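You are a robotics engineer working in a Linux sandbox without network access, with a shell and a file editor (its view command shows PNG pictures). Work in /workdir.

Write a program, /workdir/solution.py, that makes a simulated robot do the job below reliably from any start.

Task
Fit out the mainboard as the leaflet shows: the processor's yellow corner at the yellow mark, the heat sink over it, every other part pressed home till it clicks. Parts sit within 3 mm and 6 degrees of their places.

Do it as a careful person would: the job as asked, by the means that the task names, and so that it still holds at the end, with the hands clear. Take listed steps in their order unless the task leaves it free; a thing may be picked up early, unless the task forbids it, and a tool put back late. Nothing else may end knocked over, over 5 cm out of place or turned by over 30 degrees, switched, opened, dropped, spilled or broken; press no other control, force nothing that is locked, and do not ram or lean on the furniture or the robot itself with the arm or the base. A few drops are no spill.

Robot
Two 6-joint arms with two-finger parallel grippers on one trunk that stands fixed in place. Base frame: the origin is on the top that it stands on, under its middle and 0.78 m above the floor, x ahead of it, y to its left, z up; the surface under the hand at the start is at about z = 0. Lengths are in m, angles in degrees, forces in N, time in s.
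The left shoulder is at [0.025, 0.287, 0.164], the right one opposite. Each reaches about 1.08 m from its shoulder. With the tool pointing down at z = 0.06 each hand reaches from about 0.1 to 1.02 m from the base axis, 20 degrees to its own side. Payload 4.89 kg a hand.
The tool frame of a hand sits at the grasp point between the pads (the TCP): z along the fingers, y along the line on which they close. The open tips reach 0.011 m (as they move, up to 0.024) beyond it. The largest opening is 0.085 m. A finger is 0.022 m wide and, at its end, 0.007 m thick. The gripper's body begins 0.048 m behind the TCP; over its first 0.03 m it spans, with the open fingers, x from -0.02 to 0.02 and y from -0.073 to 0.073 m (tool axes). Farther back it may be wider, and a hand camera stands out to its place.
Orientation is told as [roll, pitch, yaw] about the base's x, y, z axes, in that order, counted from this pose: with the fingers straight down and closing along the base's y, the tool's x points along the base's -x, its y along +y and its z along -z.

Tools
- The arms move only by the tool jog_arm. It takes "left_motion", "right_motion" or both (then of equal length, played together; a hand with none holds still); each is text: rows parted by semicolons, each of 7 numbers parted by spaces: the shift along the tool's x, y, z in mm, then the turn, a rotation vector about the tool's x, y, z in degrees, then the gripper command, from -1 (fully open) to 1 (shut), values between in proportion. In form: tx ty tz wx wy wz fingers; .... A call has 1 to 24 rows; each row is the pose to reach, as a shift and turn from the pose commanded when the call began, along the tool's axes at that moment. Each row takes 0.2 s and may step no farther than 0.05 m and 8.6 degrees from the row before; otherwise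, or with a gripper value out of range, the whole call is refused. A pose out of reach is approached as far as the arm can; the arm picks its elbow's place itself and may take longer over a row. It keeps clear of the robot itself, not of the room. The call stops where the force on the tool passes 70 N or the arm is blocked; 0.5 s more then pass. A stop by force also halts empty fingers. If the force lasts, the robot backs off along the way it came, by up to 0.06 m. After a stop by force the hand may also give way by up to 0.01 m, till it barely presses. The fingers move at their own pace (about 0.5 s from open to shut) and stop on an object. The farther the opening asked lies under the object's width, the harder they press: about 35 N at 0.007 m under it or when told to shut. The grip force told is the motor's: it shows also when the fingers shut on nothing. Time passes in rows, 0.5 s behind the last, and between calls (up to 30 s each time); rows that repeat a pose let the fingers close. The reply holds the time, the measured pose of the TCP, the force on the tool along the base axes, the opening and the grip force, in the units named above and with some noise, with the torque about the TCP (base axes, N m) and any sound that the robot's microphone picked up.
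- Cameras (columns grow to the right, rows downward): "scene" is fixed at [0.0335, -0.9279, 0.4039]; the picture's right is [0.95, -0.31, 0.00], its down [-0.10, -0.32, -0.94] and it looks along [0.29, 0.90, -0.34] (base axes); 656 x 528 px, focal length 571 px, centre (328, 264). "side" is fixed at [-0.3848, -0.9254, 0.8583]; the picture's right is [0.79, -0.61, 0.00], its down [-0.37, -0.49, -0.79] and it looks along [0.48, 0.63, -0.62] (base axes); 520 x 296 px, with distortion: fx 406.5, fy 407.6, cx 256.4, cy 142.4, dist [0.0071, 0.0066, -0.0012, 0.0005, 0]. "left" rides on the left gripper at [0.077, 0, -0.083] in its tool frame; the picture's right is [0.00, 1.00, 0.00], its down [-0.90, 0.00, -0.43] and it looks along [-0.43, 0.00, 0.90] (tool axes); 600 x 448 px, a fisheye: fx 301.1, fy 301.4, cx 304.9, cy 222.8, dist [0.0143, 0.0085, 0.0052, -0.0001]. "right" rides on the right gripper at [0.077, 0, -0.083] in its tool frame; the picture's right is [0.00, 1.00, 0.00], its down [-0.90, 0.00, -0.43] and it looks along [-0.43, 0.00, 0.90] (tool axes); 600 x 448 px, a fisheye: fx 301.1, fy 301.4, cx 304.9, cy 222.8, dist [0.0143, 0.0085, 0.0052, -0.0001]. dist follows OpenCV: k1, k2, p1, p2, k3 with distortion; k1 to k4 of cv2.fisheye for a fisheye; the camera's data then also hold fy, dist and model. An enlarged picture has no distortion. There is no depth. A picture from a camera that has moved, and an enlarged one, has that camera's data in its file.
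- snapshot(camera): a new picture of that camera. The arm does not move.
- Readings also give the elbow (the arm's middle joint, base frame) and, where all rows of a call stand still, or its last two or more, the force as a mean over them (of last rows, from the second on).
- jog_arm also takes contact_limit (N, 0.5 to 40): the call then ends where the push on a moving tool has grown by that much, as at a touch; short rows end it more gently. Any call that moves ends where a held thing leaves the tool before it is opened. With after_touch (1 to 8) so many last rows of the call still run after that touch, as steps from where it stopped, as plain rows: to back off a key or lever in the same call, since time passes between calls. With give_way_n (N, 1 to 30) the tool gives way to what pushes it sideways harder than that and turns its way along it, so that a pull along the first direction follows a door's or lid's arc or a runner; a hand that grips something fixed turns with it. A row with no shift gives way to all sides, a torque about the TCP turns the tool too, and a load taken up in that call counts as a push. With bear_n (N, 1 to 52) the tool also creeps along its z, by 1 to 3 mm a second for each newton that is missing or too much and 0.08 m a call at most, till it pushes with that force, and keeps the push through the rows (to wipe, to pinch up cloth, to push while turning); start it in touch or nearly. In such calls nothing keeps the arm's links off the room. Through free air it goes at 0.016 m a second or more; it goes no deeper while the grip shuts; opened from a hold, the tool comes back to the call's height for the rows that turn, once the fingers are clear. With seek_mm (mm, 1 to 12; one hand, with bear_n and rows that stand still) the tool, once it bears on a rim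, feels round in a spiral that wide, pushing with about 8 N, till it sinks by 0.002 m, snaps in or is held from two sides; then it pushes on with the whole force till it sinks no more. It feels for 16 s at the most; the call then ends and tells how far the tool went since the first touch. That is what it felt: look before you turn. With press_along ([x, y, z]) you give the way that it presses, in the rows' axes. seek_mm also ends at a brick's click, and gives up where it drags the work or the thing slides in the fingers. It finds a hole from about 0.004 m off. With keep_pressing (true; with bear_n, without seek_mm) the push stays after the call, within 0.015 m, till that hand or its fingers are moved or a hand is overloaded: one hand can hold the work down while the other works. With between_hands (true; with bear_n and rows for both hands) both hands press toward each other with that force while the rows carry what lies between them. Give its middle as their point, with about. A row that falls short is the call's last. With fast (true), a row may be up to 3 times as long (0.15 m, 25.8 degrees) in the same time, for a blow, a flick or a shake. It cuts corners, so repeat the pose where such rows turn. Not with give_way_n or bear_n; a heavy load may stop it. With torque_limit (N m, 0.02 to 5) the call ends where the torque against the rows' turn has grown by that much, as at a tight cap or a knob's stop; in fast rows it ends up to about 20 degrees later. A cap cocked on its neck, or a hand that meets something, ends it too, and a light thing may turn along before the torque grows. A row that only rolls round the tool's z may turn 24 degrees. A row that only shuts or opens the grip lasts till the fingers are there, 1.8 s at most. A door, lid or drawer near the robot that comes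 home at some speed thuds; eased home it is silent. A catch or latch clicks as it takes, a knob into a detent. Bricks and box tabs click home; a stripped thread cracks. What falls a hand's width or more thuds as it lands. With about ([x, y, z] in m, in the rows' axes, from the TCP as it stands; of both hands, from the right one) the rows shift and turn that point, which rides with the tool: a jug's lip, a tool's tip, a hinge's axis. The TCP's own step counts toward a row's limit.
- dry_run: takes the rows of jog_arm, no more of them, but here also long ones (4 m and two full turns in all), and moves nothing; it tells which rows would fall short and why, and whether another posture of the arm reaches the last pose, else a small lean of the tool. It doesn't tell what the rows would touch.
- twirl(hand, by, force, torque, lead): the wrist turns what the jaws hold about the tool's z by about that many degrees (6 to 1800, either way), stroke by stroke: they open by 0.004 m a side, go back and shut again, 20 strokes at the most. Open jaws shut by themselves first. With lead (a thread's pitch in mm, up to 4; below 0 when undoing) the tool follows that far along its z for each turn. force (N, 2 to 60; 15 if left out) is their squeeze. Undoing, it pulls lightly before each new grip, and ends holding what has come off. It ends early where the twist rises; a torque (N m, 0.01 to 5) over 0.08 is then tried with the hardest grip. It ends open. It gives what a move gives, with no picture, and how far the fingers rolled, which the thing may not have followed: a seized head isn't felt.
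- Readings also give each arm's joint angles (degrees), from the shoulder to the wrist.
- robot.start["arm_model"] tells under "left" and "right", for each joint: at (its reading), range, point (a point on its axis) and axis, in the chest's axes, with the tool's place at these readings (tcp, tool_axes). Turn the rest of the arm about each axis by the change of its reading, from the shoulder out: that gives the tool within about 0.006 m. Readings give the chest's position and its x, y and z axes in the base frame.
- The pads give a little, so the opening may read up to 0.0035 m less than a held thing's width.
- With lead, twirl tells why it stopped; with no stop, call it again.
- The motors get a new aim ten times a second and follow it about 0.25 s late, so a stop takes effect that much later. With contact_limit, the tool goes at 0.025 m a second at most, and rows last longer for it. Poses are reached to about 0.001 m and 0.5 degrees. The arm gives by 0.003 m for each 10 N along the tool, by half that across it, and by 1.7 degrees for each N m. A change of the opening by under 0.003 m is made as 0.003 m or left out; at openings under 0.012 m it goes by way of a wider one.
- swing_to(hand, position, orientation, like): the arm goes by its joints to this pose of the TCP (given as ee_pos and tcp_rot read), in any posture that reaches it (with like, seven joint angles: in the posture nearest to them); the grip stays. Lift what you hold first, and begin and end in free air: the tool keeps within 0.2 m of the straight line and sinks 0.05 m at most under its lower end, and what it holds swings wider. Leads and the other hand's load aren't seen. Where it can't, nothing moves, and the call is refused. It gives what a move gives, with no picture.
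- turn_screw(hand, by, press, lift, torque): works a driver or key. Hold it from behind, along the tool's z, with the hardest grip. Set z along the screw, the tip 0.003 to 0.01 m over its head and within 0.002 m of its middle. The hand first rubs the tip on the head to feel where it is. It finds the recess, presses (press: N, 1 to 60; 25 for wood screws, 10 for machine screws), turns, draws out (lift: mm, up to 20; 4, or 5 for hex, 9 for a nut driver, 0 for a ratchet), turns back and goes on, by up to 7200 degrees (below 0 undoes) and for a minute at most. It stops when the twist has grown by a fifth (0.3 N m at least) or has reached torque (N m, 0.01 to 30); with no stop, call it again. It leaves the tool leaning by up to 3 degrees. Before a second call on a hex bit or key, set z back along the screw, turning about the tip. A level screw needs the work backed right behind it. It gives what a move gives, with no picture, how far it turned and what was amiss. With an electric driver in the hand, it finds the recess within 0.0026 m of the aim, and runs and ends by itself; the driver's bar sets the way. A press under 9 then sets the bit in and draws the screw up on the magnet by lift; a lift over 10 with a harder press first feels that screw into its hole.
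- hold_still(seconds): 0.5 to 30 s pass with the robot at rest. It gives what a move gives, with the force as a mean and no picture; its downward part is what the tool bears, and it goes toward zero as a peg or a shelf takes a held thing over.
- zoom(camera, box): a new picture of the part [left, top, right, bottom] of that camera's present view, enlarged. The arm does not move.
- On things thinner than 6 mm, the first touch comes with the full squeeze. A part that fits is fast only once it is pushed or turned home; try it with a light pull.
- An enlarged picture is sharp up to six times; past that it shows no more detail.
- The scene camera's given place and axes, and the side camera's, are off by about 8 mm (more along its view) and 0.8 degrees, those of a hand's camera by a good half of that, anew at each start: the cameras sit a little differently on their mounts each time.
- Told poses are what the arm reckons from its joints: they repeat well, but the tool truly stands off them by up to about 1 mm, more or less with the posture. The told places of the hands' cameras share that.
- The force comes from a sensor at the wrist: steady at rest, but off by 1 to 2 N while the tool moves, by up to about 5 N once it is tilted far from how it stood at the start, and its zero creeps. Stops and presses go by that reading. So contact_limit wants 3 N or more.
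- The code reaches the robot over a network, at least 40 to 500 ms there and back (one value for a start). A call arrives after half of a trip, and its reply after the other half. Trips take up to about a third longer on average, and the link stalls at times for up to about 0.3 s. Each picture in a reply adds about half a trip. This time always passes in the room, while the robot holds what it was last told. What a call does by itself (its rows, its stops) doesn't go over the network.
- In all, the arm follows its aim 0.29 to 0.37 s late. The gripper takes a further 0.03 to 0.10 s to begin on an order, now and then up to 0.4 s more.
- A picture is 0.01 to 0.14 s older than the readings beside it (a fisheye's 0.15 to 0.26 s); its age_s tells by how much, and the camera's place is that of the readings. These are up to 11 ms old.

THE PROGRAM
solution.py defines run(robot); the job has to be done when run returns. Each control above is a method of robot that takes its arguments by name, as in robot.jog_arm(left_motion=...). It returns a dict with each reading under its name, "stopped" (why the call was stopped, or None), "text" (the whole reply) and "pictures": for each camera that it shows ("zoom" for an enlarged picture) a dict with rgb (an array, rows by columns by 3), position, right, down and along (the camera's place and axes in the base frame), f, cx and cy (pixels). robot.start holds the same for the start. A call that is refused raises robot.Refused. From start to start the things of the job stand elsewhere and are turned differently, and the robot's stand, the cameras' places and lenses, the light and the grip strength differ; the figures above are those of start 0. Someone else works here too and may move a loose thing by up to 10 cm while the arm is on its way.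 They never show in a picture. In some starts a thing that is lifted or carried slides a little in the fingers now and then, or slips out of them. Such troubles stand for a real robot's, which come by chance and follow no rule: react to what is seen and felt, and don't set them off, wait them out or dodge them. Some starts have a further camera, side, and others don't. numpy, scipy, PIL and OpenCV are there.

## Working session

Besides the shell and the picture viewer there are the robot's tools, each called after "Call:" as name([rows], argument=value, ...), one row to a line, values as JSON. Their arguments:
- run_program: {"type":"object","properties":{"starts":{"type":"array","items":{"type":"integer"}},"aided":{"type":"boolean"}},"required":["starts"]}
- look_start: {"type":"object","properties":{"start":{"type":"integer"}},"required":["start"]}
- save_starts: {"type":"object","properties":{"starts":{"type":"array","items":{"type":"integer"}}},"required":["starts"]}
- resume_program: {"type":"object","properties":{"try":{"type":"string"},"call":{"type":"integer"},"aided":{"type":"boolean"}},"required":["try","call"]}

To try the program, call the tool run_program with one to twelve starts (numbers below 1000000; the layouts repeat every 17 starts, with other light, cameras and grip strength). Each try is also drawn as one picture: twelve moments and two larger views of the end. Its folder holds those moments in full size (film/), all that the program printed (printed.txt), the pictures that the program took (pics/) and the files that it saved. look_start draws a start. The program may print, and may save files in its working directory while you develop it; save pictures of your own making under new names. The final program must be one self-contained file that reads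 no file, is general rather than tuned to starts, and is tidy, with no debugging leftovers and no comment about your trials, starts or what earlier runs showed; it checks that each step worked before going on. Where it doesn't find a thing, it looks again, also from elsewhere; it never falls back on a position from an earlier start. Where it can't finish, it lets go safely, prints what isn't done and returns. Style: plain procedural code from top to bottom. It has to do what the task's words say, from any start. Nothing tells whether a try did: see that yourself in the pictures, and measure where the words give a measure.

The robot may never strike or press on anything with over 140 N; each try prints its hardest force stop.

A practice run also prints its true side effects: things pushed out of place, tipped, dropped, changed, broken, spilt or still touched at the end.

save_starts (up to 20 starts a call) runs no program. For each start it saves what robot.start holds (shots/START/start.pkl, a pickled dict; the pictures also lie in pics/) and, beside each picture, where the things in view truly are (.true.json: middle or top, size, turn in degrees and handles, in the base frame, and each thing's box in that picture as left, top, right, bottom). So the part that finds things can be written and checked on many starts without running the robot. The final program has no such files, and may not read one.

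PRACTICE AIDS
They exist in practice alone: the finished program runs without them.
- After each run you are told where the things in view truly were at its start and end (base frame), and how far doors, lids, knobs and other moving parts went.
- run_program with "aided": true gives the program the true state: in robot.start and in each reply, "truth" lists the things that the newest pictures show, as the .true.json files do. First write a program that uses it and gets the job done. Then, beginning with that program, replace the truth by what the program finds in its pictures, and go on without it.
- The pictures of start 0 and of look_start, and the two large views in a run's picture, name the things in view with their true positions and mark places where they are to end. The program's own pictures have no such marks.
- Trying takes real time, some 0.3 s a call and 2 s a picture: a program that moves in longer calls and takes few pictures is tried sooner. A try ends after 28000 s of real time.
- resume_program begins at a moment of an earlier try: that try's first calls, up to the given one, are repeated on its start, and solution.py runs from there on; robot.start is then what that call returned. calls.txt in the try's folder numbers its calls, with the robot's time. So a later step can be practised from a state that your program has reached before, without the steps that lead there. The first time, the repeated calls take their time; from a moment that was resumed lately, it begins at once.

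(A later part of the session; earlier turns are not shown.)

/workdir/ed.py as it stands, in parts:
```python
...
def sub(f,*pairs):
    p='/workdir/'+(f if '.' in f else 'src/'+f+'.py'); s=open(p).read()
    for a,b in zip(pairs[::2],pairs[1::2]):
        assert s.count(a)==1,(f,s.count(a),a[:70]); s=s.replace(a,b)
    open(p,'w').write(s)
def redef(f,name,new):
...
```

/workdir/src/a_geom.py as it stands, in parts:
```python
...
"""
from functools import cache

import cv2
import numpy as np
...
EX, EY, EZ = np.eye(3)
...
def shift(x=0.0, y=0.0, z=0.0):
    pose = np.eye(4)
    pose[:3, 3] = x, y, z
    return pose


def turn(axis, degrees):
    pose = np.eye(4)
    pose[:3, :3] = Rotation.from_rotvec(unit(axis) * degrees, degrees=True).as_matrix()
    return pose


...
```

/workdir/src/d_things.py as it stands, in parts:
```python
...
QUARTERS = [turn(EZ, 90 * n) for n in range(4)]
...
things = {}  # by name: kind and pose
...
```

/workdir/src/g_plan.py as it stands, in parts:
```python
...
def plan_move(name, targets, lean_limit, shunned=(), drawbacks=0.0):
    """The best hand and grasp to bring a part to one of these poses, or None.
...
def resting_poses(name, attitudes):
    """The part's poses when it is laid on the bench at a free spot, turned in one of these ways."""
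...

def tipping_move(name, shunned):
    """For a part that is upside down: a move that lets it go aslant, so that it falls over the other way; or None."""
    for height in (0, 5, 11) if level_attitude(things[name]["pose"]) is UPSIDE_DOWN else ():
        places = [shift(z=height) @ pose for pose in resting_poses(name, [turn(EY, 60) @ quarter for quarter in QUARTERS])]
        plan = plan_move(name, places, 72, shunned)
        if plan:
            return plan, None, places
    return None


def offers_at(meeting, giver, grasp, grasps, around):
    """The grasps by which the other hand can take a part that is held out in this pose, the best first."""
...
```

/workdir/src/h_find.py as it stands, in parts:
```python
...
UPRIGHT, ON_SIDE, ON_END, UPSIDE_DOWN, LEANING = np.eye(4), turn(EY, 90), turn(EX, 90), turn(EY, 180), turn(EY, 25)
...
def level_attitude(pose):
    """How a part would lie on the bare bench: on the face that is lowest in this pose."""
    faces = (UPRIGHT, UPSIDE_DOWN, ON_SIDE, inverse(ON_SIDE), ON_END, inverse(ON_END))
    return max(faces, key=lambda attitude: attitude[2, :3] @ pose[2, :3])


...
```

```bash
cd /workdir; cat src/h_find.py src/f_look.py
```

```text
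# ---------------------------------------------------------------- finding things

MAT = np.array([92.0, 130, 166])
PALETTE = [("mat", MAT), ("mat", (45, 68, 92)), ("black", (35, 37, 41)), ("black", (55, 57, 60)), ("grey", (96, 101, 107)),
           ("pale", (145, 152, 156)), ("pale", (195, 212, 226)), ("cream", (180, 178, 158)), ("orange", (225, 118, 42)),
           ("orange", (130, 65, 22)), ("yellow", (200, 165, 60)), ("yellow", (70, 54, 16)), ("blue", (18, 42, 90)),
           ("blue", (55, 95, 165)), ("blue", (65, 82, 165)), ("blue", (50, 62, 101)), ("red", (150, 62, 58)), ("red", (66, 40, 42)),
           ("green", (40, 94, 64)), ("green", (88, 123, 99))]
TINTS = ["unseen", *dict(PALETTE)]
UPRIGHT, ON_SIDE, ON_END, UPSIDE_DOWN, LEANING = np.eye(4), turn(EY, 90), turn(EX, 90), turn(EY, 180), turn(EY, 25)


def numbers_of(tints):
    return [TINTS.index(tint) for tint in tints.split()]


def look(tints, body, attitudes=(UPRIGHT,), more="", rim=False, swing=180, marks=()):
    """How a thing stands out: the tints and the shape of its outline, how it may lie, and its other tints.

    With rim, the first piece is a plain border on which other things may lie. swing is how far it may be turned.
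    marks are pieces, with their tints, that tell which way round it is.
    """
    shape = make_shape(body, max(1.2, np.ptp(np.vstack(body), axis=0).max() / 30))
    return dict(tints=numbers_of(tints), all_tints=numbers_of(tints + " " + more), shape=shape, attitudes=attitudes,
                rim=rim, swing=swing, marks=marks)


def pieces_of(kind_name, count):
    return KINDS[kind_name]["shape"]["pieces"][:count]


ANY_FACE = (UPRIGHT, ON_SIDE, ON_END, UPSIDE_DOWN)
# In the order in which they are looked for: what has been found no longer misleads the search for the rest.
LOOKS = {
    "board": look("cream green blue black pale grey", [box(-162, 92, -138, 154, 0, 8), box(-150, 80, -114, 130, 8, 12)],
                  more="yellow", rim=True, marks=[(box(-150, 80, -114, 130, 11, 12), "green")]),
    "leaflet": look("cream pale grey green", pieces_of("leaflet", 2), more="black blue red orange yellow",
                    rim=True, swing=60),
    "round heat sink": look("pale black orange grey cream", [block(0, 0, 96, 96, 0, 3), block(0, 0, 56, 56, 27, 32)],
                            more="yellow", rim=True),
    "blue card": look("blue", pieces_of("blue card", 2)[1:], (ON_SIDE, inverse(ON_SIDE)), "pale"),
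    "yellow card": look("yellow", pieces_of("yellow card", 2), (ON_SIDE, inverse(ON_SIDE)), "pale cream"),
    "tray": look("grey", pieces_of("tray", 1)),
    "rack": look("pale grey red black", pieces_of("rack", 1), rim=True),
    "holder": look("pale grey", pieces_of("holder", 1)),
    "memory stick": look("red", [block(10, 0, 113, 5.2, 9, 35.6)], (ON_END, inverse(ON_END)), "black green pale",
                         marks=[(block(0, 0, 133, 1.3, 0, 4), "yellow"), (pieces_of("memory stick", 2)[1], "pale")]),
    "fan": look("black grey blue pale", pieces_of("fan", 1), (UPRIGHT, ON_SIDE)),
    "chipset heat sink": look("yellow", [block(0, 0, 34, 34, 0, 18)], ANY_FACE, "black"),
    "regulator heat sink": look("blue", [block(0, 0, 14, 42, 0, 24)], ANY_FACE, "black"),
    "processor": look("pale green yellow", pieces_of("processor", 2), (UPRIGHT, LEANING), "black",
                      marks=[(pieces_of("processor", 3)[2], "yellow orange")]),
    "push pin": look("orange", [cone(7, 7, 10, 24, sides=12), cone(5.5, 5.5, 0, 10, sides=12)], (ON_SIDE, UPSIDE_DOWN), "pale"),
    "coin cell": look("pale", [cone(10, 10, 0, 3.2, sides=12)], (UPRIGHT, LEANING), "black"),
    "beeper": look("black", [cone(7, 7, 0, 12, sides=12), cone(2.4, 2.4, -5.5, 0, sides=8)], (ON_SIDE, UPSIDE_DOWN), "pale"),
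}
FIXTURES = ("board", "tray", "rack", "holder")
gains = dict(left=np.ones(3), right=np.ones(3))  # by hand: what brings the mat to its usual colour
handled, dropped = set(), set()  # the names of the parts that have been in a hand, and that have left it unawares
PITCH = 2.0


def steady_attitudes(name):
    """How a part can be laid on the bench."""
    if "card" in name:
        return [inverse(ON_SIDE) @ turn(EZ, -KINDS[name]["slope"]), ON_SIDE]
    return [attitude for attitude in LOOKS[things[name]["kind"]]["attitudes"] if attitude[2, 2] > -0.5 and attitude is not LEANING]


def level_attitude(pose):
    """How a part would lie on the bare bench: on the face that is lowest in this pose."""
    faces = (UPRIGHT, UPSIDE_DOWN, ON_SIDE, inverse(ON_SIDE), ON_END, inverse(ON_END))
    return max(faces, key=lambda attitude: attitude[2, :3] @ pose[2, :3])


def is_upright(name):
    return level_attitude(things[name]["pose"]) is UPRIGHT


def set_gains(hand, views):
    colours = np.vstack([view["rgb"][::8, ::8].reshape(-1, 3) for view in views]).astype(float)
    red, green, blue = colours.T
    gains[hand] = MAT / np.median(colours[(blue > 1.4 * red) & (green > 1.2 * red) & (green > 50)], axis=0)


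def hue_space(rgb):
    red, green, blue = np.moveaxis(np.log(np.asarray(rgb, np.float32) + 15), -1, 0)
    return np.stack([red - green, blue - green, 0.33 * green], axis=-1)


def tints_of(view):
    """The tint of each pixel; none where the robot hides the bench."""
    if "tints" not in view:
        hues = hue_space(cv2.GaussianBlur(view["rgb"], (0, 0), 0.8) * gains[view["hand"]])
        nearest = cKDTree(hue_space([rgb for _, rgb in PALETTE])).query(hues)[1]
        view["tints"] = np.array([TINTS.index(tint) for tint, _ in PALETTE], np.uint8)[nearest]
        size, eye = view["tints"].shape[::-1], view["pose"][:3, 3]
        ways = rays(view, level_grid((4, 4), size, 0, 8)[..., :2])
        own = np.vstack([view["arms"], FOOT, carried(view["tool"], finger_solids(view["opening"], view["opening"]))])
        blocked = behind(own, eye + ways.reshape(-1, 3) * eye[2] / np.maximum(-ways.reshape(-1, 3)[:, 2:], 0.2), eye)
        view["tints"][cv2.resize(blocked.reshape(ways.shape[:2]).astype(np.float32), size) > 0.1] = 0
    return view["tints"]


def unexplained(view, name):
    """The view's tints without those of the other known things. A part that has been handled may lie on the board."""
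    tints = tints_of(view).copy()
    for other, thing in things.items():
        seen = LOOKS[thing["kind"]]
        skipped = other == name or in_hand(other) or other == "board" and name in handled
        for number, piece in enumerate([] if skipped else seen["shape"]["pieces"]):
            area = silhouette(view, thing["pose"], piece)
            if area.any():
                area = cv2.dilate(area, np.ones((5, 5))) > 0
                own = [n for n in seen["all_tints"] if n < TINTS.index("orange") or number > 0 or not seen["rim"]]
                tints[area] = np.where(np.isin(tints[area], own), TINTS.index("mat") * (thing["kind"] in FIXTURES), tints[area])
    return tints


def outline_view(view, name):
    """The view with only the outline of what has this thing's tints."""
    tints = unexplained(view, name)
    slit = 2 * int(1.6 * view["f"] / view["pose"][2, 3]) + 1
    marked = np.isin(tints, LOOKS[things[name]["kind"]]["tints"]).astype(np.float32)
    marked = cv2.morphologyEx(marked, cv2.MORPH_CLOSE, cv2.getStructuringElement(cv2.MORPH_ELLIPSE, (slit, slit)))
    marked[tints == 0] = np.nan
    return dict(view, outline=marked, edges=4 * cv2.GaussianBlur(marked, (7, 7), 1.5)[..., None])


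def resting(form, attitude):
    """The pose in which a shape lies on the bench in this attitude, with its middle over the origin."""
    corners = apply(attitude, form["corners"])
    low, high = corners.min(axis=0), corners.max(axis=0)
    return shift(*-(low + high)[:2] / 2, -low[2]) @ attitude


def from_above(outlines, grid):
    """For each point of a level grid, from -1 to 1: how far these views agree that it is inside their outlines."""
    seen = []
    for view in outlines:
        pixels = project(view, grid)
        seen.append(np.where(in_picture(view, pixels), sample(view["outline"], pixels), np.nan))
    return (np.nansum(2 * np.array(seen) - 1, axis=0) / (np.isfinite(seen).sum(axis=0) + 0.3)).astype(np.float32)


def board_middle(views):
    """Roughly where the board is, by its green; None if there is too little of that."""
    grid = level_grid(*bench_area(), 12, 5)
    green = [dict(view, outline=np.where(tints_of(view), tints_of(view) == TINTS.index("green"), np.float32("nan")))
             for view in views]
    share = cv2.blur(np.maximum(from_above(green, grid), 0), (49, 49), borderType=cv2.BORDER_CONSTANT)
    DEBUG("note", "green", share.max())
    return grid[share > 0.9 * share.max()].mean(axis=0) if share.max() > 0.08 else None


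def likely_poses(kind_name, outlines, low, high, floor):
    """For the few places at this height where the thing's outline best covers its tints: the poses to try there."""
    grid = level_grid(low, high, floor + 10, PITCH)
    plan = from_above(outlines, grid)
    form, radius = LOOKS[kind_name]["shape"], KINDS[kind_name]["radius"]
    half, rim = int(radius / PITCH) + 8, 2 * int(np.clip(radius / 10, 2, 6)) + 1
    poses, responses, turns = [], [], np.array(HANDLING.get(kind_name, {}).get("turns", [UPRIGHT]))
    for attitude in LOOKS[kind_name]["attitudes"]:
        for yaw in np.arange(-LOOKS[kind_name]["swing"], LOOKS[kind_name]["swing"], 30 if radius < 28 else 15 if radius < 60 else 7.5):
            pose = turn(EZ, yaw) @ resting(form, attitude)
            if all(np.abs(pose @ turns - other)[:, :3, :3].max(axis=(1, 2)).min() > 0.01 for other in poses):
                inside = np.zeros((2 * half + 1, 2 * half + 1), np.float32)
                corners = (apply(pose, form["corners"])[:, :2] / PITCH + half) * 16
                cv2.fillConvexPoly(inside, cv2.convexHull(corners.astype(np.int32)), 1, shift=4)
                around = cv2.dilate(inside, np.ones((rim, rim))) - inside
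                poses.append(pose)
                responses.append(cv2.filter2D(plan, -1, inside / inside.sum() - around / around.sum(),
                                              borderType=cv2.BORDER_CONSTANT).ravel())
    responses, spots, places = np.array(responses), grid.reshape(-1, 3)[:, :2], []
    while len(places) < 3 and responses.max() > 0.25:
        near = np.flatnonzero(np.linalg.norm(spots - spots[responses.max(axis=0).argmax()], axis=1) < 0.6 * radius + 5)
        values, best = responses[:, near].max(axis=1), near[responses[:, near].argmax(axis=1)]
        places.append([shift(*spots[best[n]], floor) @ poses[n] for n in np.argsort(-values)[:12] if values[n] > 0.75 * values.max()])
        responses[:, near] = 0
    return places


def likelihood(name, pose):
    """How well a loose part may be in this pose: not sunk into the bench or a plate, not inside a thing, not in the air."""
    form, others = KINDS[NAMES[name]], np.vstack([ROOM[:1], on_bench([name])])
    own, plates = carried(pose, form["solids"]), [solids_of(other)[:1] for other in FIXTURES if other in things]
    core = carried(pose @ shift(*form["middle"]), solid(0, 0, 0, 0, 0, 0))
    return (np.interp(gap(own, np.vstack([ROOM[:1]] + plates), 1), (-10, -2), (0.67, 1))
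            * np.interp(gap(core, others, 1), (-2, 0), (0.5, 1)) * np.interp(gap(own, others, 12), (3, 12), (1, 0.6)))


def raised(name, pose):
    """The pose lifted till a loose part is no longer inside a fixture or a fitted part."""
    below = np.vstack([ROOM[:1]] + [solids_of(other) for other in (*FIXTURES, *fitted) if other in things])
    while NAMES[name] in HANDLING and gap(carried(pose, KINDS[NAMES[name]]["solids"]), below, 1) < -0.3:
        pose = shift(z=0.5) @ pose
    return pose


def best_views(views, points, count):
    """The views that show a good part of these points from nearest by."""
    views = [view for view in views if in_picture(view, project(view, points), 10).mean() > 0.25]
    return sorted(views, key=lambda view: np.linalg.norm(view["pose"][:3, 3] - points.mean(axis=0)))[:count]


def silhouette(view, pose, piece):
    """The pixels that a convex piece covers."""
    area, corners = np.zeros(view["rgb"].shape[:2], np.uint8), apply(pose, piece)
    corners = corners[apply(inverse(view["pose"]), corners)[:, 2] > 20]
    if len(corners) > 2:
        cv2.fillConvexPoly(area, cv2.convexHull(project(view, corners).round().astype(np.int32)), 1)
    return area


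def filled(kind_name, pose, outlines, enough=1.0):
    """The share of a thing's silhouette that shows its tints; no view counts for more than enough."""
    form, shares, weights = LOOKS[kind_name]["shape"], [], []
    for view in outlines:
        inside = np.concatenate([view["outline"][silhouette(view, pose, piece) > 0] for piece in form["pieces"]])
        shown = 1.05 - behind(view["covers"], apply(pose, form["points"][::4]), view["pose"][:3, 3]).mean()
        shares.append(min(enough, np.nansum(inside) / (np.isfinite(inside).sum() + 1)))
        weights.append(shown * np.isfinite(inside).sum() + 1)
    return np.average(shares, weights=weights)


def marks_shown(kind_name, pose, views):
    """How many of a thing's marks these views show in their places."""
    shown = 0.0
    for piece, tints in LOOKS[kind_name]["marks"]:
        inside = np.concatenate([tints_of(view)[silhouette(view, pose, piece) > 0] for view in views])
        shown += min(1.0, 2 * np.isin(inside, numbers_of(tints)).sum() / (len(inside) + 1))
    return shown


def try_pose(name, pose, views, outlines, level=True, rough=True):
    """Fits the thing from this pose on: if that is rough, first by its outline; then by all its edges.

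    With level, it keeps its height and doesn't tilt. Gives a score and the pose.
    """
    kind_name = things[name]["kind"]
    form, size = LOOKS[kind_name]["shape"], max(1.0, KINDS[kind_name]["radius"] / 45)
    centre, count = apply(pose, KINDS[kind_name]["middle"]), 5 if size < 2 else 10
    views, outlines = (best_views(some, apply(pose, form["points"]), count) for some in (views, outlines))
    if not views:
        return 0.0, pose
    free = np.array([1, 1, not level, not level, not level, 1])
    pose, covered = fit_edges(form, pose, outlines, rough * free * [4, 4, 2, 5, 5, 10],
                              (6 * size, 4 * size, 3 * size, 2 * size, 2) if rough else (2,), shift(*centre))
    grain = max(0.5, 1.2 * np.linalg.norm(views[-1]["pose"][:3, 3] - centre) / views[-1]["f"])
    pose, score = fit_edges(KINDS[kind_name]["shape"], pose, views, free * [1, 1, 1, 2, 2, 2], (1.5 * size, 1.2, grain), shift(*centre))
    likely = (1 if level else 0.9) * (likelihood(name, pose) if kind_name in HANDLING else 1)
    score += 0.5 * covered + 0.2 * marks_shown(kind_name, pose, views)
    return score * filled(kind_name, pose, outlines, 0.45) / 0.45 * likely, pose


def usual_poses(kind_name):
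    """The poses of a part in those of its stands that no other part takes."""
    fixture, places = HANDLING.get(kind_name, {}).get("stands", (None, []))
    taken = [middle_of(other) for other in things if things[other]["kind"] == kind_name]
    return [pose for pose in things[fixture]["pose"] @ np.array(places)
            if np.linalg.norm(apply(pose, KINDS[kind_name]["middle"]) - taken, axis=1).min() > 8] if fixture in things else []


def levelled(kind_name, pose):
    """The pose tipped about the thing's middle till the face that is lowest lies level."""
    middle, up = apply(pose, KINDS[kind_name]["middle"]), pose[:3, :3] @ level_attitude(pose)[2, :3]
    return shift(*middle) @ turn(np.cross(up, EZ), angle_between(up, EZ)) @ shift(*-middle) @ pose


def tipped(kind_name, pose):
    """The pose tipped about the thing's middle, toward all sides."""
    middle = apply(pose, KINDS[kind_name]["middle"])
    return [shift(*middle) @ turn(spin[:3, 0], tilt) @ shift(*-middle) @ pose for spin in SPINS[::3] for tilt in (20, 45)]


def flipped(kind_name, pose):
    """The poses in which the thing has much the same outline, but is the other way round."""
    middle = LOOKS[kind_name]["shape"]["pieces"][0].mean(axis=0)
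    return [pose @ shift(*middle) @ turn(axis, 180) @ shift(*-middle) for axis in (EX, EY, EZ)]


def find(name, views, low, high, least=0.45):
    """Looks for a thing in this part of the bench, and notes where it is. Tells whether it was found.

    What has fallen may lie on top of other things, and aslant.
    """
    kind_name, before, fallen = NAMES[name], things.get(name), name in dropped
    things[name], loose = dict(kind=kind_name, pose=shift(z=-1000)), kind_name in HANDLING
    views = [with_covers(view, name) for view in views]
    outlines = [outline_view(view, name) for view in views]
    tried = [(0.0, UPRIGHT)]
    for pose in [] if fallen else usual_poses(kind_name):
        for start in [pose] + round_about(pose) * bool(before):
            score, fit = try_pose(name, start, views, outlines)
            tried.append((1.3 * score, fit))
    sure = max(score for score, _ in tried) > 0.9
    for rough in (True, False) if before else ():
        tried.append(try_pose(name, before["pose"], views, outlines, not loose, rough))
    for floor in [] if sure else [0, 14, 30, 50] if fallen else [0]:
        for number, poses in enumerate(likely_poses(kind_name, outlines, low, high, floor)):
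            if number + floor == 0 or max(score for score, _ in tried) < 0.7:
                tried += [try_pose(name, raised(name, pose), views, outlines, level)
                          for pose in poses for level in {not floor, not loose}]
    for _, pose in sorted(tried, key=lambda entry: -entry[0])[:3] if fallen else []:
        tried += [try_pose(name, start, views, outlines, False) for start in tipped(kind_name, pose)]
        tried.append(try_pose(name, levelled(kind_name, pose), views, outlines, True, False))
    for start in flipped(kind_name, max(tried, key=lambda entry: entry[0])[1]) if fallen else []:
        fits = [try_pose(name, start, views, outlines, False, rough) for rough in (True, False)]
        tried += [(0.95 * score, fit) for score, fit in fits]
    score, things[name]["pose"] = max(tried, key=lambda entry: entry[0])
    DEBUG("find", name, tried)
    if score < least:
        del things[name]
        things.update({name: before} if before else {})
    return score >= least


def mark_changes(view, first):
    """Lets what looks in this picture as it did in an earlier one from the same place count as bare mat."""
    pixels = level_grid((0, 0), view["rgb"].shape[1::-1], 0, 1)[..., :2]
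    before = sample(first["rgb"], project(first, on_level(view, pixels, 12)))
    change = hue_space(cv2.GaussianBlur(view["rgb"], (0, 0), 1.2)) - hue_space(cv2.GaussianBlur(before, (0, 0), 1.2))
    changed = np.linalg.norm(change - np.median(change, axis=(0, 1)), axis=2) > 0.12
    changed = cv2.morphologyEx(changed.astype(np.uint8), cv2.MORPH_OPEN, np.ones((3, 3)))
    changed = cv2.morphologyEx(changed, cv2.MORPH_CLOSE, np.ones((7, 7)))
    for name in handled - dropped:
        changed |= silhouette(view, things[name]["pose"], KINDS[NAMES[name]]["shape"]["corners"])
    tints_of(view)[(changed == 0) & (tints_of(view) > 0)] = TINTS.index("mat")
    DEBUG("change", view, before, changed)


def changes_since(firsts):
    """Takes these pictures again, to look at what has changed."""
    views = []
    for first in sorted(firsts, key=lambda view: view["hand"] != now["hand"]):
        for view in look_from(first["hand"], first["tool"], first["subject"]):
            mark_changes(view, first)
            views.append(view)
    return views


def bench_area():
    """The corners of the part of the bench that belongs to this job."""
    y = things["board"]["pose"][1, 3] if "board" in things else 0
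    return np.array([-20, y - 560]), np.array([790, y + 590])


COUNTS = {kind_name: max(1, [step[0] for step in JOB].count(kind_name)) for kind_name in LOOKS}
NAMES = {kind_name + f" {n + 1}" * (count > 1): kind_name for kind_name, count in COUNTS.items() for n in range(count)}


# ---------------------------------------------------------------- looking with a hand's camera

CAMERA = frame([77, 0, -83], EY, np.array([-0.4292, 0, 0.9033]))  # in the tool's frame, as drawn
mount = dict(left=CAMERA, right=CAMERA)  # how each camera truly sits


def zoom(hand, points):
    """An enlarged picture that takes in these points."""
    lens, tool = now["robot"].start["pictures"][hand], tool_of(hand)
    wide = dict(pose=tool @ mount[hand], f=np.array([lens["f"], lens["fy"]]),
                centre=np.array([lens["cx"], lens["cy"]]), dist=list(lens["dist"]))
    pixels, size = project(wide, points), np.array(lens["rgb"].shape[1::-1])
    half = np.clip(np.ptp(pixels, axis=0).max() / 2, 30, size.min() / 2)
    middle = np.clip((pixels.min(axis=0) + pixels.max(axis=0)) / 2, half, size - half)
    picture = call("zoom", camera=hand, box=[float(n) for n in (*(middle - half), *(middle + half))])["pictures"]["zoom"]
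    return dict(rgb=picture["rgb"], pose=wide["pose"], f=picture["f"], centre=np.array([picture["cx"], picture["cy"]]) - 0.5,
                hand=hand, tool=tool, opening=opening_of(hand), subject=points, covers=[],
                arms=np.vstack([arm_at(side, joints_of(side))[1] for side in HANDS]))


def ball(centre, radius):
    return centre + radius * np.vstack([np.eye(3), -np.eye(3)])


def with_covers(view, name):
    """Notes in the view what may stand in front of this thing."""
    load = held[view["hand"]]
    own = finger_solids(view["opening"], view["opening"])
    if load and load[0] != name:
        own = np.vstack([own, carried(load[1], KINDS[things[load[0]]["kind"]]["solids"])])
    view["covers"] = np.vstack([on_bench([name]), carried(view["tool"], own), other_arm(view["hand"])])
    return view


def best_fit(shape, starts, views, slack, axes, favour, reaches=(2.0, 1.2, 0.7, 0.5)):
    """The best pose, with its score, of a shape fitted from the first of these poses on and, with less favour, from the rest."""
    fits = [fit_edges(shape, start, views, slack, reaches, axes) for start in starts]
    return fits[np.argmax([score * (favour if number else 1) for number, (_, score) in enumerate(fits)])]


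def fit_thing(name, views, slack, axes, starts=(), favour=0.65, **options):
    """Fits a thing to these views, from its known pose on and from these others."""
    return best_fit(KINDS[things[name]["kind"]]["shape"], [things[name]["pose"], *starts],
                    [with_covers(view, name) for view in views], slack, axes, favour, **options)


def round_about(pose, by=2.5):
    return [shift(*apply(quarter, by * EX)) @ pose for quarter in QUARTERS]


def aimed_at(centre, distance, slant, azimuth):
    """The tool's pose when its camera looks at this point from there."""
    side = turn(EZ, azimuth)
    toward = (side @ turn(EY, slant))[:3, 2]
    return frame(centre + distance * toward, -side[:3, 1], -toward) @ inverse(CAMERA)


def viewpoint(hand, points, distance, name=None, unlike=(), slants=(25, 5, 45)):
    """The nearest pose of the tool from which the camera sees these points, from another side than those given."""
    centre, start = points.mean(axis=0), joints_of(hand)
    around, options = all_round(hand), []
    covers = np.vstack([on_bench([name]), other_arm(hand)])
    for slant in slants:
        for azimuth in range(0, 360, 20):
            tool = aimed_at(centre, distance, slant, azimuth)
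            q, toward = joints_for(hand, tool), apply(tool, CAMERA[:3, 3]) - centre
            if q is not None and all(angle_between(toward, other) > 28 for other in unlike):
                options.append((np.abs(q - start).max() + 3 * abs(slant - slants[0]), tool))
    best = (np.inf, None)
    for effort, tool in sorted(options, key=lambda option: option[0]):
        if effort < best[0] and gap(carried(tool, working_end(hand)), around) > 12 and arm_room(hand, tool, around) > 14:
            eye, own = apply(tool, CAMERA[:3, 3]), arm_at(hand, joints_for(hand, tool))[1][:2]
            effort += 300 * behind(np.vstack([covers, own]), points, eye).mean()
            best = min(best, (effort, tool), key=lambda option: option[0])
    return best[1]


def look_from(hand, tool, subject):
    """A list with an enlarged picture of these points from this pose of the tool; empty if the hand doesn't get there."""
    if not held[hand]:
        opening_asked[hand] = WIDEST
    return [zoom(hand, subject)] if tool is not None and travel(hand, tool) is None else []


def look_round(hand, points, name=None, count=2, nearest=155):
    """Enlarged pictures of these points from several sides."""
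    centre = points.mean(axis=0)
    radius = np.linalg.norm(points - centre, axis=1).max()
    views, sides = [], []
    for _ in range(count + 2):
        tools = (viewpoint(hand, points, distance + radius, name, sides) for distance in nearest + np.array([0, 65, 165]))
        tool = next((tool for tool in tools if tool is not None), None)
        if tool is None or len(views) == count:
            break
        sides.append(apply(tool, CAMERA[:3, 3]) - centre)
        views += look_from(hand, tool, ball(centre, 1.15 * radius + 10))
    return views


def outline_of(name):
    """The corners of the box round a thing, drawn in a little."""
    form = KINDS[things[name]["kind"]]
    return apply(things[name]["pose"], form["middle"] + 0.45 * form["size"] * box(-1, 1, -1, 1, -1, 1))
```

```bash
cd /workdir; cat par.sh mk.sh ed.py; cat t10.py | head -80; cat xcache.py xdrop.py x2.py
```

```text
#!/bin/bash
# par.sh script starts...
f=$1; shift; printf '%s\n' "$@" | OMP_NUM_THREADS=1 OPENBLAS_NUM_THREADS=1 xargs -P2 -n1 python3 $f
#!/bin/bash
# mk.sh extra...  -> solution.py
cd /workdir; cat src/*.py "$@" > solution.py; python3 -m py_compile solution.py
import sys
def sub(f,*pairs):
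    p='/workdir/'+(f if '.' in f else 'src/'+f+'.py'); s=open(p).read()
    for a,b in zip(pairs[::2],pairs[1::2]):
        assert s.count(a)==1,(f,s.count(a),a[:70]); s=s.replace(a,b)
    open(p,'w').write(s)
def redef(f,name,new):
    import re
    p='/workdir/'+(f if '.' in f else 'src/'+f+'.py'); s=open(p).read()
    m=re.search(r'^def '+name+r'\(.*?(?=^\S|\Z)(?<=\n)',s[0:],re.S|re.M)
    i=s.index('def '+name+'(',m.start()); j=re.search(r'\n(?=[^\s])|\Z',s[i+4:]).end()+i+4
    tail=s[j:]
    s=s[:i]+new.strip('\n')+('\n\n\n' if tail and new.strip() else '\n' if new.strip() else '')+tail
    open(p,'w').write(s)
import time,pickle,sys,glob
for f in sorted(glob.glob('/workdir/src/*.py')): exec(compile(open(f).read(),f,'exec'))
exec(open('mock.py').read()); np.set_printoptions(suppress=True,precision=2,linewidth=200)
s=int(sys.argv[1]); OUT=[]; G=[None]
def short(n): return n.replace(' heat sink','').replace('memory ','').replace('push ','').replace(' ','')
def DEBUG(tag,*a):
    if tag=='plan':
        name,plan,fx,places=a; OUT.append(f"{short(name)}>{fx and fx[:4]}"+(f"({plan[0][0]}{plan[1]['way'][1]})" if plan else '(NONE)')); G[0]=plan and plan[1]
    elif tag=='note' and a[0] in('TROUBLE','no move','putting back'): OUT.append('!!'+str(a))
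def zoom(hand,points): now['robot'].pics+=1; return {}
def fit_thing(name,*a,**k): return things[name]['pose'],1.0
def see_in_hand(hand,aside=False):
    n=held[hand][0]; things[n]['pose']=tool_of(hand)@held[hand][1]
    if aside: t=now['robot'].r['clock']; look_round(OTHER[hand],outline_of(n),n); park(OTHER[hand],ASIDE); now['hand']=hand; OUT.append('aside card %.0f %s'%(now['robot'].r['clock']-t,is_parked(OTHER[hand],ASIDE)))
def find(*a,**k): return True
def filled(*a): return 1
def force_on(h): return np.zeros(3)
def edges_on(*a): return 0
def with_covers(v,n): return v
def outline_view(*a): return 0
def press(hand,*a,**k): now['clicks']+=1
def look_over_bench(): things.update(pickle.load(open(sorted(f for f in glob.glob('runs/0[23]*/state00.pk') if int(f.split('start')[1].split('/')[0])%17==s)[-1],'rb'))['things']); now['hand']='right'; return []
_o=opening_of
def opening_of(hand): return max(_o(hand),G[0]['width'] if G[0] and opening_asked[hand]<G[0]["width"]-1 else 0)
_s=slide
def slide(hand,goal,stride=20,**o): return _s(hand,shift(z=(aim_of(hand)-goal)[2,3]-4-HANDLING[NAMES[held[hand][0]]]['entry'])@goal if stride==3 else goal,stride,**o)
_l=look_round
def look_round(hand,points,name=None,count=2,*a):
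    v=_l(hand,points,name,count,*a)
    if len(v)<count: OUT.append(f'[{len(v)} views {name} {hand}]')
    return v
_r=route
def route(hand,goal):
    r=_r(hand,goal)
    if r is None and held[hand] and len(sys.argv)>2:
        ar=np.vstack([standing_about(),arm_solids(OTHER[hand])]); st=aim_of(hand)
        print('NOROUTE',hand,st[:3,3],joints_for(hand,st).round(0),'->',goal[:3,3],why(hand,goal,ar)); pickle.dump((things,held,now['reply'],commanded,opening_asked,goal,hand),open('noroute.pk','wb')); sys.exit()
    return r
m=Mock(pickle.load(open(f'shots/{s}/start.pkl','rb'))); t0=time.time(); run(m); print(s,'calls',m.calls,'pics',m.pics,'clock %.0f cpu %.0f'%(m.r['clock'],time.time()-t0),' '.join(o for o in OUT if '>boar' not in o and '>roun' not in o or 'card' in o))

_lob=look_over_bench
START=[None]
def look_over_bench():
    import glob
    c=pickle.load(open('/workdir/cache.pk','rb')).get(tuple(np.round(now['robot'].start['pictures']['scene']['position'],4)))
    if c is None: return _lob()
    things.update(c['things']); mount.update(c['mount']); gains.update(c['gains']); now['hand']='right'; park('left',ASIDE); START[0]=c['s']
    for f in sorted(glob.glob(f"/workdir/runs/013_start{c['s']}/sur_*.pkl")):
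        v=pickle.load(open(f,'rb'))
        if 'jpg' in v: v['rgb']=np.ascontiguousarray(cv2.imdecode(v.pop('jpg'),1)[:,:,::-1])
        v['pose']=v['tool']@mount[v['hand']]; v['subject']=ball(on_level(v,np.array([300.,300]),0),200); first_views.append(v)
    return []

_travel=travel; DROPPED={}; RNG=np.random.default_rng(5)
def travel(hand,goal,onward=()):
    if held[hand] and abs(goal[1,3]-things['board']['pose'][1,3])<150 and goal[2,3]<125 and NAMES[held[hand][0]] not in DROPPED and NAMES[held[hand][0]] in DROPS:
        k=NAMES[held[hand][0]]; DROPPED[k]=1; rows=route(hand,goal)
        if rows:
            n=max(1,int(len(rows)*DROPS[k])); jog(hand,rows[:n]); log('INDUCED',k,n,len(rows),tool_of(hand)[:3,3].round(0))
            w=opening_of(hand); set_fingers(hand,min(85,w+16)); set_fingers(hand,0); return 'the held thing left the tool'
    return _travel(hand,goal,onward)
DROPS={}
def run(robot):
    now.update(robot=robot, reply=robot.start, hand=None)
    look_over_bench(); DROPS.update(PLANS[START[0]]); done=set()
    for step in JOB:
        if step[0] in DROPS and step[0] not in done:
            done.add(step[0]); ok=do_step(step); DEBUG("note","DONE" if ok else "FAILED",step[0]); print(step[0],ok,end='; ')
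PLANS={3:{'processor':.75,'regulator heat sink':.7,'memory stick':.4},4:{'chipset heat sink':.75,'beeper':.8,'coin cell':.75},
5:{'memory stick':.7,'yellow card':.7,'coin cell':.5},6:{'round heat sink':.7,'push pin':.8,'fan':.7}}
```

```bash
cd /workdir; python3 - <<'E'
from ed import *
redef('g_plan','tipping_move','''
def tipping_move(name, shunned):
    """For a part that is upside down: a move that lets it go on its side or aslant, so that it falls over; or None."""
    upside_down = level_attitude(things[name]["pose"]) is UPSIDE_DOWN
    for tilt, height in product((90, 60), (0, 5, 11)) if upside_down else ():
        places = [shift(z=height) @ pose for pose in resting_poses(name, [turn(EY, tilt) @ quarter for quarter in QUARTERS])]
        plan = plan_move(name, places, 72, shunned)
        if plan:
            return plan, None, places
    return None
''')
sub('a_geom','from functools import cache\n','from functools import cache\nfrom itertools import product\n')
E
time ./par.sh t27.py 0 1
```

```text
push pin 1 down [('right', (1, -120, 0), None, 12), ('right', (1, 60, 0), 'tray', 17), ('right', (1, 0, 1), 'round heat sink', 3)] 28s
fan down [('right', (1, -150, 1), None, 25), ('right', (1, 60, 0), None, 0), ('right', (1, 0, 1), 'round heat sink', 30)] 4s
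beeper down [('right', (1, -120, 0), None, 12), ('right', (1, -105, 0), None, 7), ('right', (1, -45, 0), 'tray', 15), ('right', (1, 15, 0), 'board', 19)] 37s
processor down ['NONE'] 2s
round heat sink down ['NONE'] 1s
coin cell down ['NONE'] 21s
real	0m54.927s
user	1m35.638s
sys	0m0.127s
```

```bash
cd /workdir; ls shots | tr '\n' ' '; (time ./par.sh t10.py 9 10 16 2 6 8) > mock_out.txt 2>&1 &
sleep 1; cat lib.py; cat sumlog.py cl.sh
```

```text
0 1 10 11 12 13 14 15 16 2 3 4 5 6 7 8 9 import glob,os,sys,json
for f in sorted(glob.glob('/workdir/src/*.py')): exec(compile(open(f).read(),f,'exec'))
exec(open('/workdir/dbg.py').read())
def DEBUG(*a):
    if VERB: print(*a)
VERB=True
def loadv(pat,M=None):
    vs=[]
    for f in sorted(glob.glob(pat)):
        v=pickle.load(open(f,'rb')); v['file']=f
        if 'jpg' in v: v['rgb']=np.ascontiguousarray(cv2.imdecode(v.pop('jpg'),1)[:,:,::-1])
        v['told']=v['tool']@CAMERA
        if M is not None: v['pose']=v['tool']@M[v['hand']]
        vs.append(v)
    return vs
def sheet(ims,cols,out='/workdir/v/t.png',size=None):
    if size: ims=[cv2.resize(i,None,fx=size/max(i.shape),fy=size/max(i.shape),interpolation=cv2.INTER_AREA) for i in ims]
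    H=max(i.shape[0] for i in ims); W=max(i.shape[1] for i in ims)
    ims=[np.pad(i,((0,H-i.shape[0]+2),(0,W-i.shape[1]+2),(0,0))) for i in ims]
    while len(ims)%cols: ims.append(np.zeros_like(ims[0]))
    cv2.imwrite(out,np.vstack([np.hstack(ims[i:i+cols]) for i in range(0,len(ims),cols)]))
def fit_params(gen,par,views,reaches=(2,1.5,1,.7,.5,.4),spacing=0.7,pervw=0.0):
    """gen(**par)-> list of pieces in the base frame"""
    names=list(par); x=np.array([par[k] for k in names],float); x0=x.copy(); I=np.eye(4)
    for reach in reaches:
        sh=make_shape(gen(**dict(zip(names,x))),spacing); seen=[]
        for k,v in enumerate(views):
            ch=visible_edges(sh,I,v)
            if len(ch)>3: seen.append((ch,*match_edges(sh,I,v,ch,reach),np.tile(v['pose'][:3,3],(len(ch),1))))
        ch,N,cl,E=(np.concatenate(c) for c in zip(*seen))
        def res(x):
            V=np.vstack(gen(**dict(zip(names,x)))); e=sh['ends'][ch]; P=V[e[:,0]]+sh['share'][ch]*(V[e[:,1]]-V[e[:,0]])
            return np.r_[np.sum(N*(P-E),1)*np.sqrt(cl),(x-x0)*0.03]
        x=least_squares(res,x,loss='cauchy',f_scale=0.25*reach,max_nfev=8,bounds=(x0-50,x0+50)).x
    r=res(x)[:len(ch)]
    print({k:round(float(v),2) for k,v in zip(names,x)},'score %.2f'%np.mean(cl*np.exp(-(r/.35)**2)))
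    return make_shape(gen(**dict(zip(names,x))),1.0)
def placed(pieces,x,y,z=0,yaw=0,T=None):
    M=shift(x,y,z)@turn(EZ,yaw)@(np.eye(4) if T is None else T); return [apply(M,p) for p in pieces]
def load_survey(s,run="013"):
    M=pickle.load(open(f'runs/{run}_start{s}/mount.pk','rb'))
    vs=loadv(f'runs/{run}_start{s}/sur_*.pkl',M)
    for v in vs: v['covers']=np.vstack([v['arms'],carried(v['tool'],finger_solids(v['opening'],v['opening']))])
    return vs
def mosaic(vs,low,high,z,pitch,how='median'):
    g=level_grid(low,high,z,pitch); out=[]
    for v in vs:
        px=project(v,g); ok=in_picture(v,px); ok&=sample(cmask(v),px/6)<.01
        im=sample(v['rgb'],px).astype('f4'); im[~ok]=np.nan; out.append(im)
    return np.nan_to_num(np.nanmedian(out,axis=0)).astype('u1')
def cmask(v):
    px=level_grid((0,0),(600,600),0,6)[...,:2].reshape(-1,2); eye=v['pose'][:3,3]; r=rays(v,px); r=r*(eye[2]/np.maximum(-r[:,2:],.2))
    return behind(v['covers'],eye+r,eye).reshape(100,100).astype('f4')
def truth(s):
    out=[]
    for f in glob.glob(f'/workdir/shots/{s%17}/pics/*.true.json'):
        for t in json.load(open(f))['things']:
            if not any(t['name']==u['name'] and np.linalg.norm(np.subtract(t['centre'],u['centre']))<.004 for u in out): out.append(t)
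    return out
def whynot(name):
    T=things[name]['pose']; k=things[name]['kind']; turns=np.array(HANDLING[k]['turns'])
    if HANDLING[k]['turns'] is SPINS: turns=turn(EZ,heading(T[2,:3]))@turns
    print(name,middle_of(name).round(0),'up',T[2,:3],'z',T[:3,2],'lowest %.1f'%apply(T,KINDS[k]['shape']['corners'])[:,2].min(),{n:round(float(g),1) for n in things if n!=name and (g:=gap(solids_of(name),solids_of(n),25))<25})
    for h in HANDS:
        ar=all_round(h,[name]); best=[]; known={}
        for g in HANDLING[k]['grasps']:
            if gap(carried(g["pose"], finger_solids(g["width"] + 2, g["width"] + 6)), KINDS[k]['solids'], 1) < 0.9: continue
            for n,t in enumerate(turns):
                if lean_costs((T@t)[None],g,62,0)[0]<9 and abs((T@t@g['pose'])[2,1])<.5:
                    tool=T@t@g['pose']; key=(n,g['way'])
                    if key not in known: known[key]=min(arm_room(h,p,ar) for p in (tool,tool@shift(z=-45)))
                    best.append((min(known[key]/3,gap(carried(tool,finger_solids(g['width'],g['width']+4)),ar,4)-.5),round(known[key]),g['way'],n))
        best.sort(key=lambda b:-b[0]); print('   ',h,[(round(float(b[0]),1),*b[1:]) for b in best[:3]],'ways ok',sorted({b[2][1] for b in best if b[0]>0}))
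def restore(run,pk,state=None):
    """State as at a saved picture."""
    exec(open('/workdir/mock.py').read(),globals())
    d=f'/workdir/runs/{run}'; v=loadv(f'{d}/{pk}*.pkl')[0]
    sts=[pickle.load(open(f,'rb')) for f in sorted(glob.glob(d+'/state*.pk'))]
    st=sts[state if state is not None else -1]
    things.clear(); things.update(v['things']); fitted.clear(); fitted.update(st['fitted']); mount.update(st['mount']); gains.update(st['gains'])
    s=int(run.split('start')[1])%17; m=Mock(pickle.load(open(f'/workdir/shots/{s}/start.pkl','rb')))
    now.update(robot=m,reply=m.start,hand=v['hand']); return v
import sys,glob,re
run=sys.argv[1]
for d in sorted(glob.glob(f'runs/{run}_start*'),key=lambda d:int(d.split('start')[1])):
    L=open(d+'/log.txt').read().split('\n')[:-1]; done=sum('DONE' in l for l in L)
    print('##',d[5:],'done',done,L[-1][:8],open(d+'/printed.txt').read().strip().split('\n')[-1][:90] if glob.glob(d+'/printed.txt') else '')
    out=[]
    for i,l in enumerate(L):
        m=re.search(r'_hand_\S+ moved \[(.*?)\]',l)
        big=m and max(abs(float(x)) for x in m.group(1).split())>2
        low=re.search(r'_(pre|hand|seat|seated)_.*score 0\.[0-3]',l)
        if re.search(r'TROUBLE|!!|searching|no move|put failed|setting down|sought|blocked|missing \[.+\]|NONE|INDUCED',l) and 'sank and' not in l and not re.search(r'fell short .. .* ..$',l) or big or low or ' tips ' in l and 'coincell' not in ''.join(L[i-8:i]):
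            out.append('    '+re.sub(r'\s+',' ',l.replace('the commanded pose is now the measured one','').replace('note ',''))[:130])
    n=int(sys.argv[2]) if len(sys.argv)>2 else 10
    print('\n'.join(out[:n])+(f'\n    ... {len(out)-n} more' if len(out)>n else ''),end='\n' if out else '')
#!/bin/bash
# compact log
sed -E 's/the commanded pose is now the measured one//; s/ +/ /g; s/\[ /[/g; s/ \]/]/g' "$@" | cut -c1-${W:-170}
```

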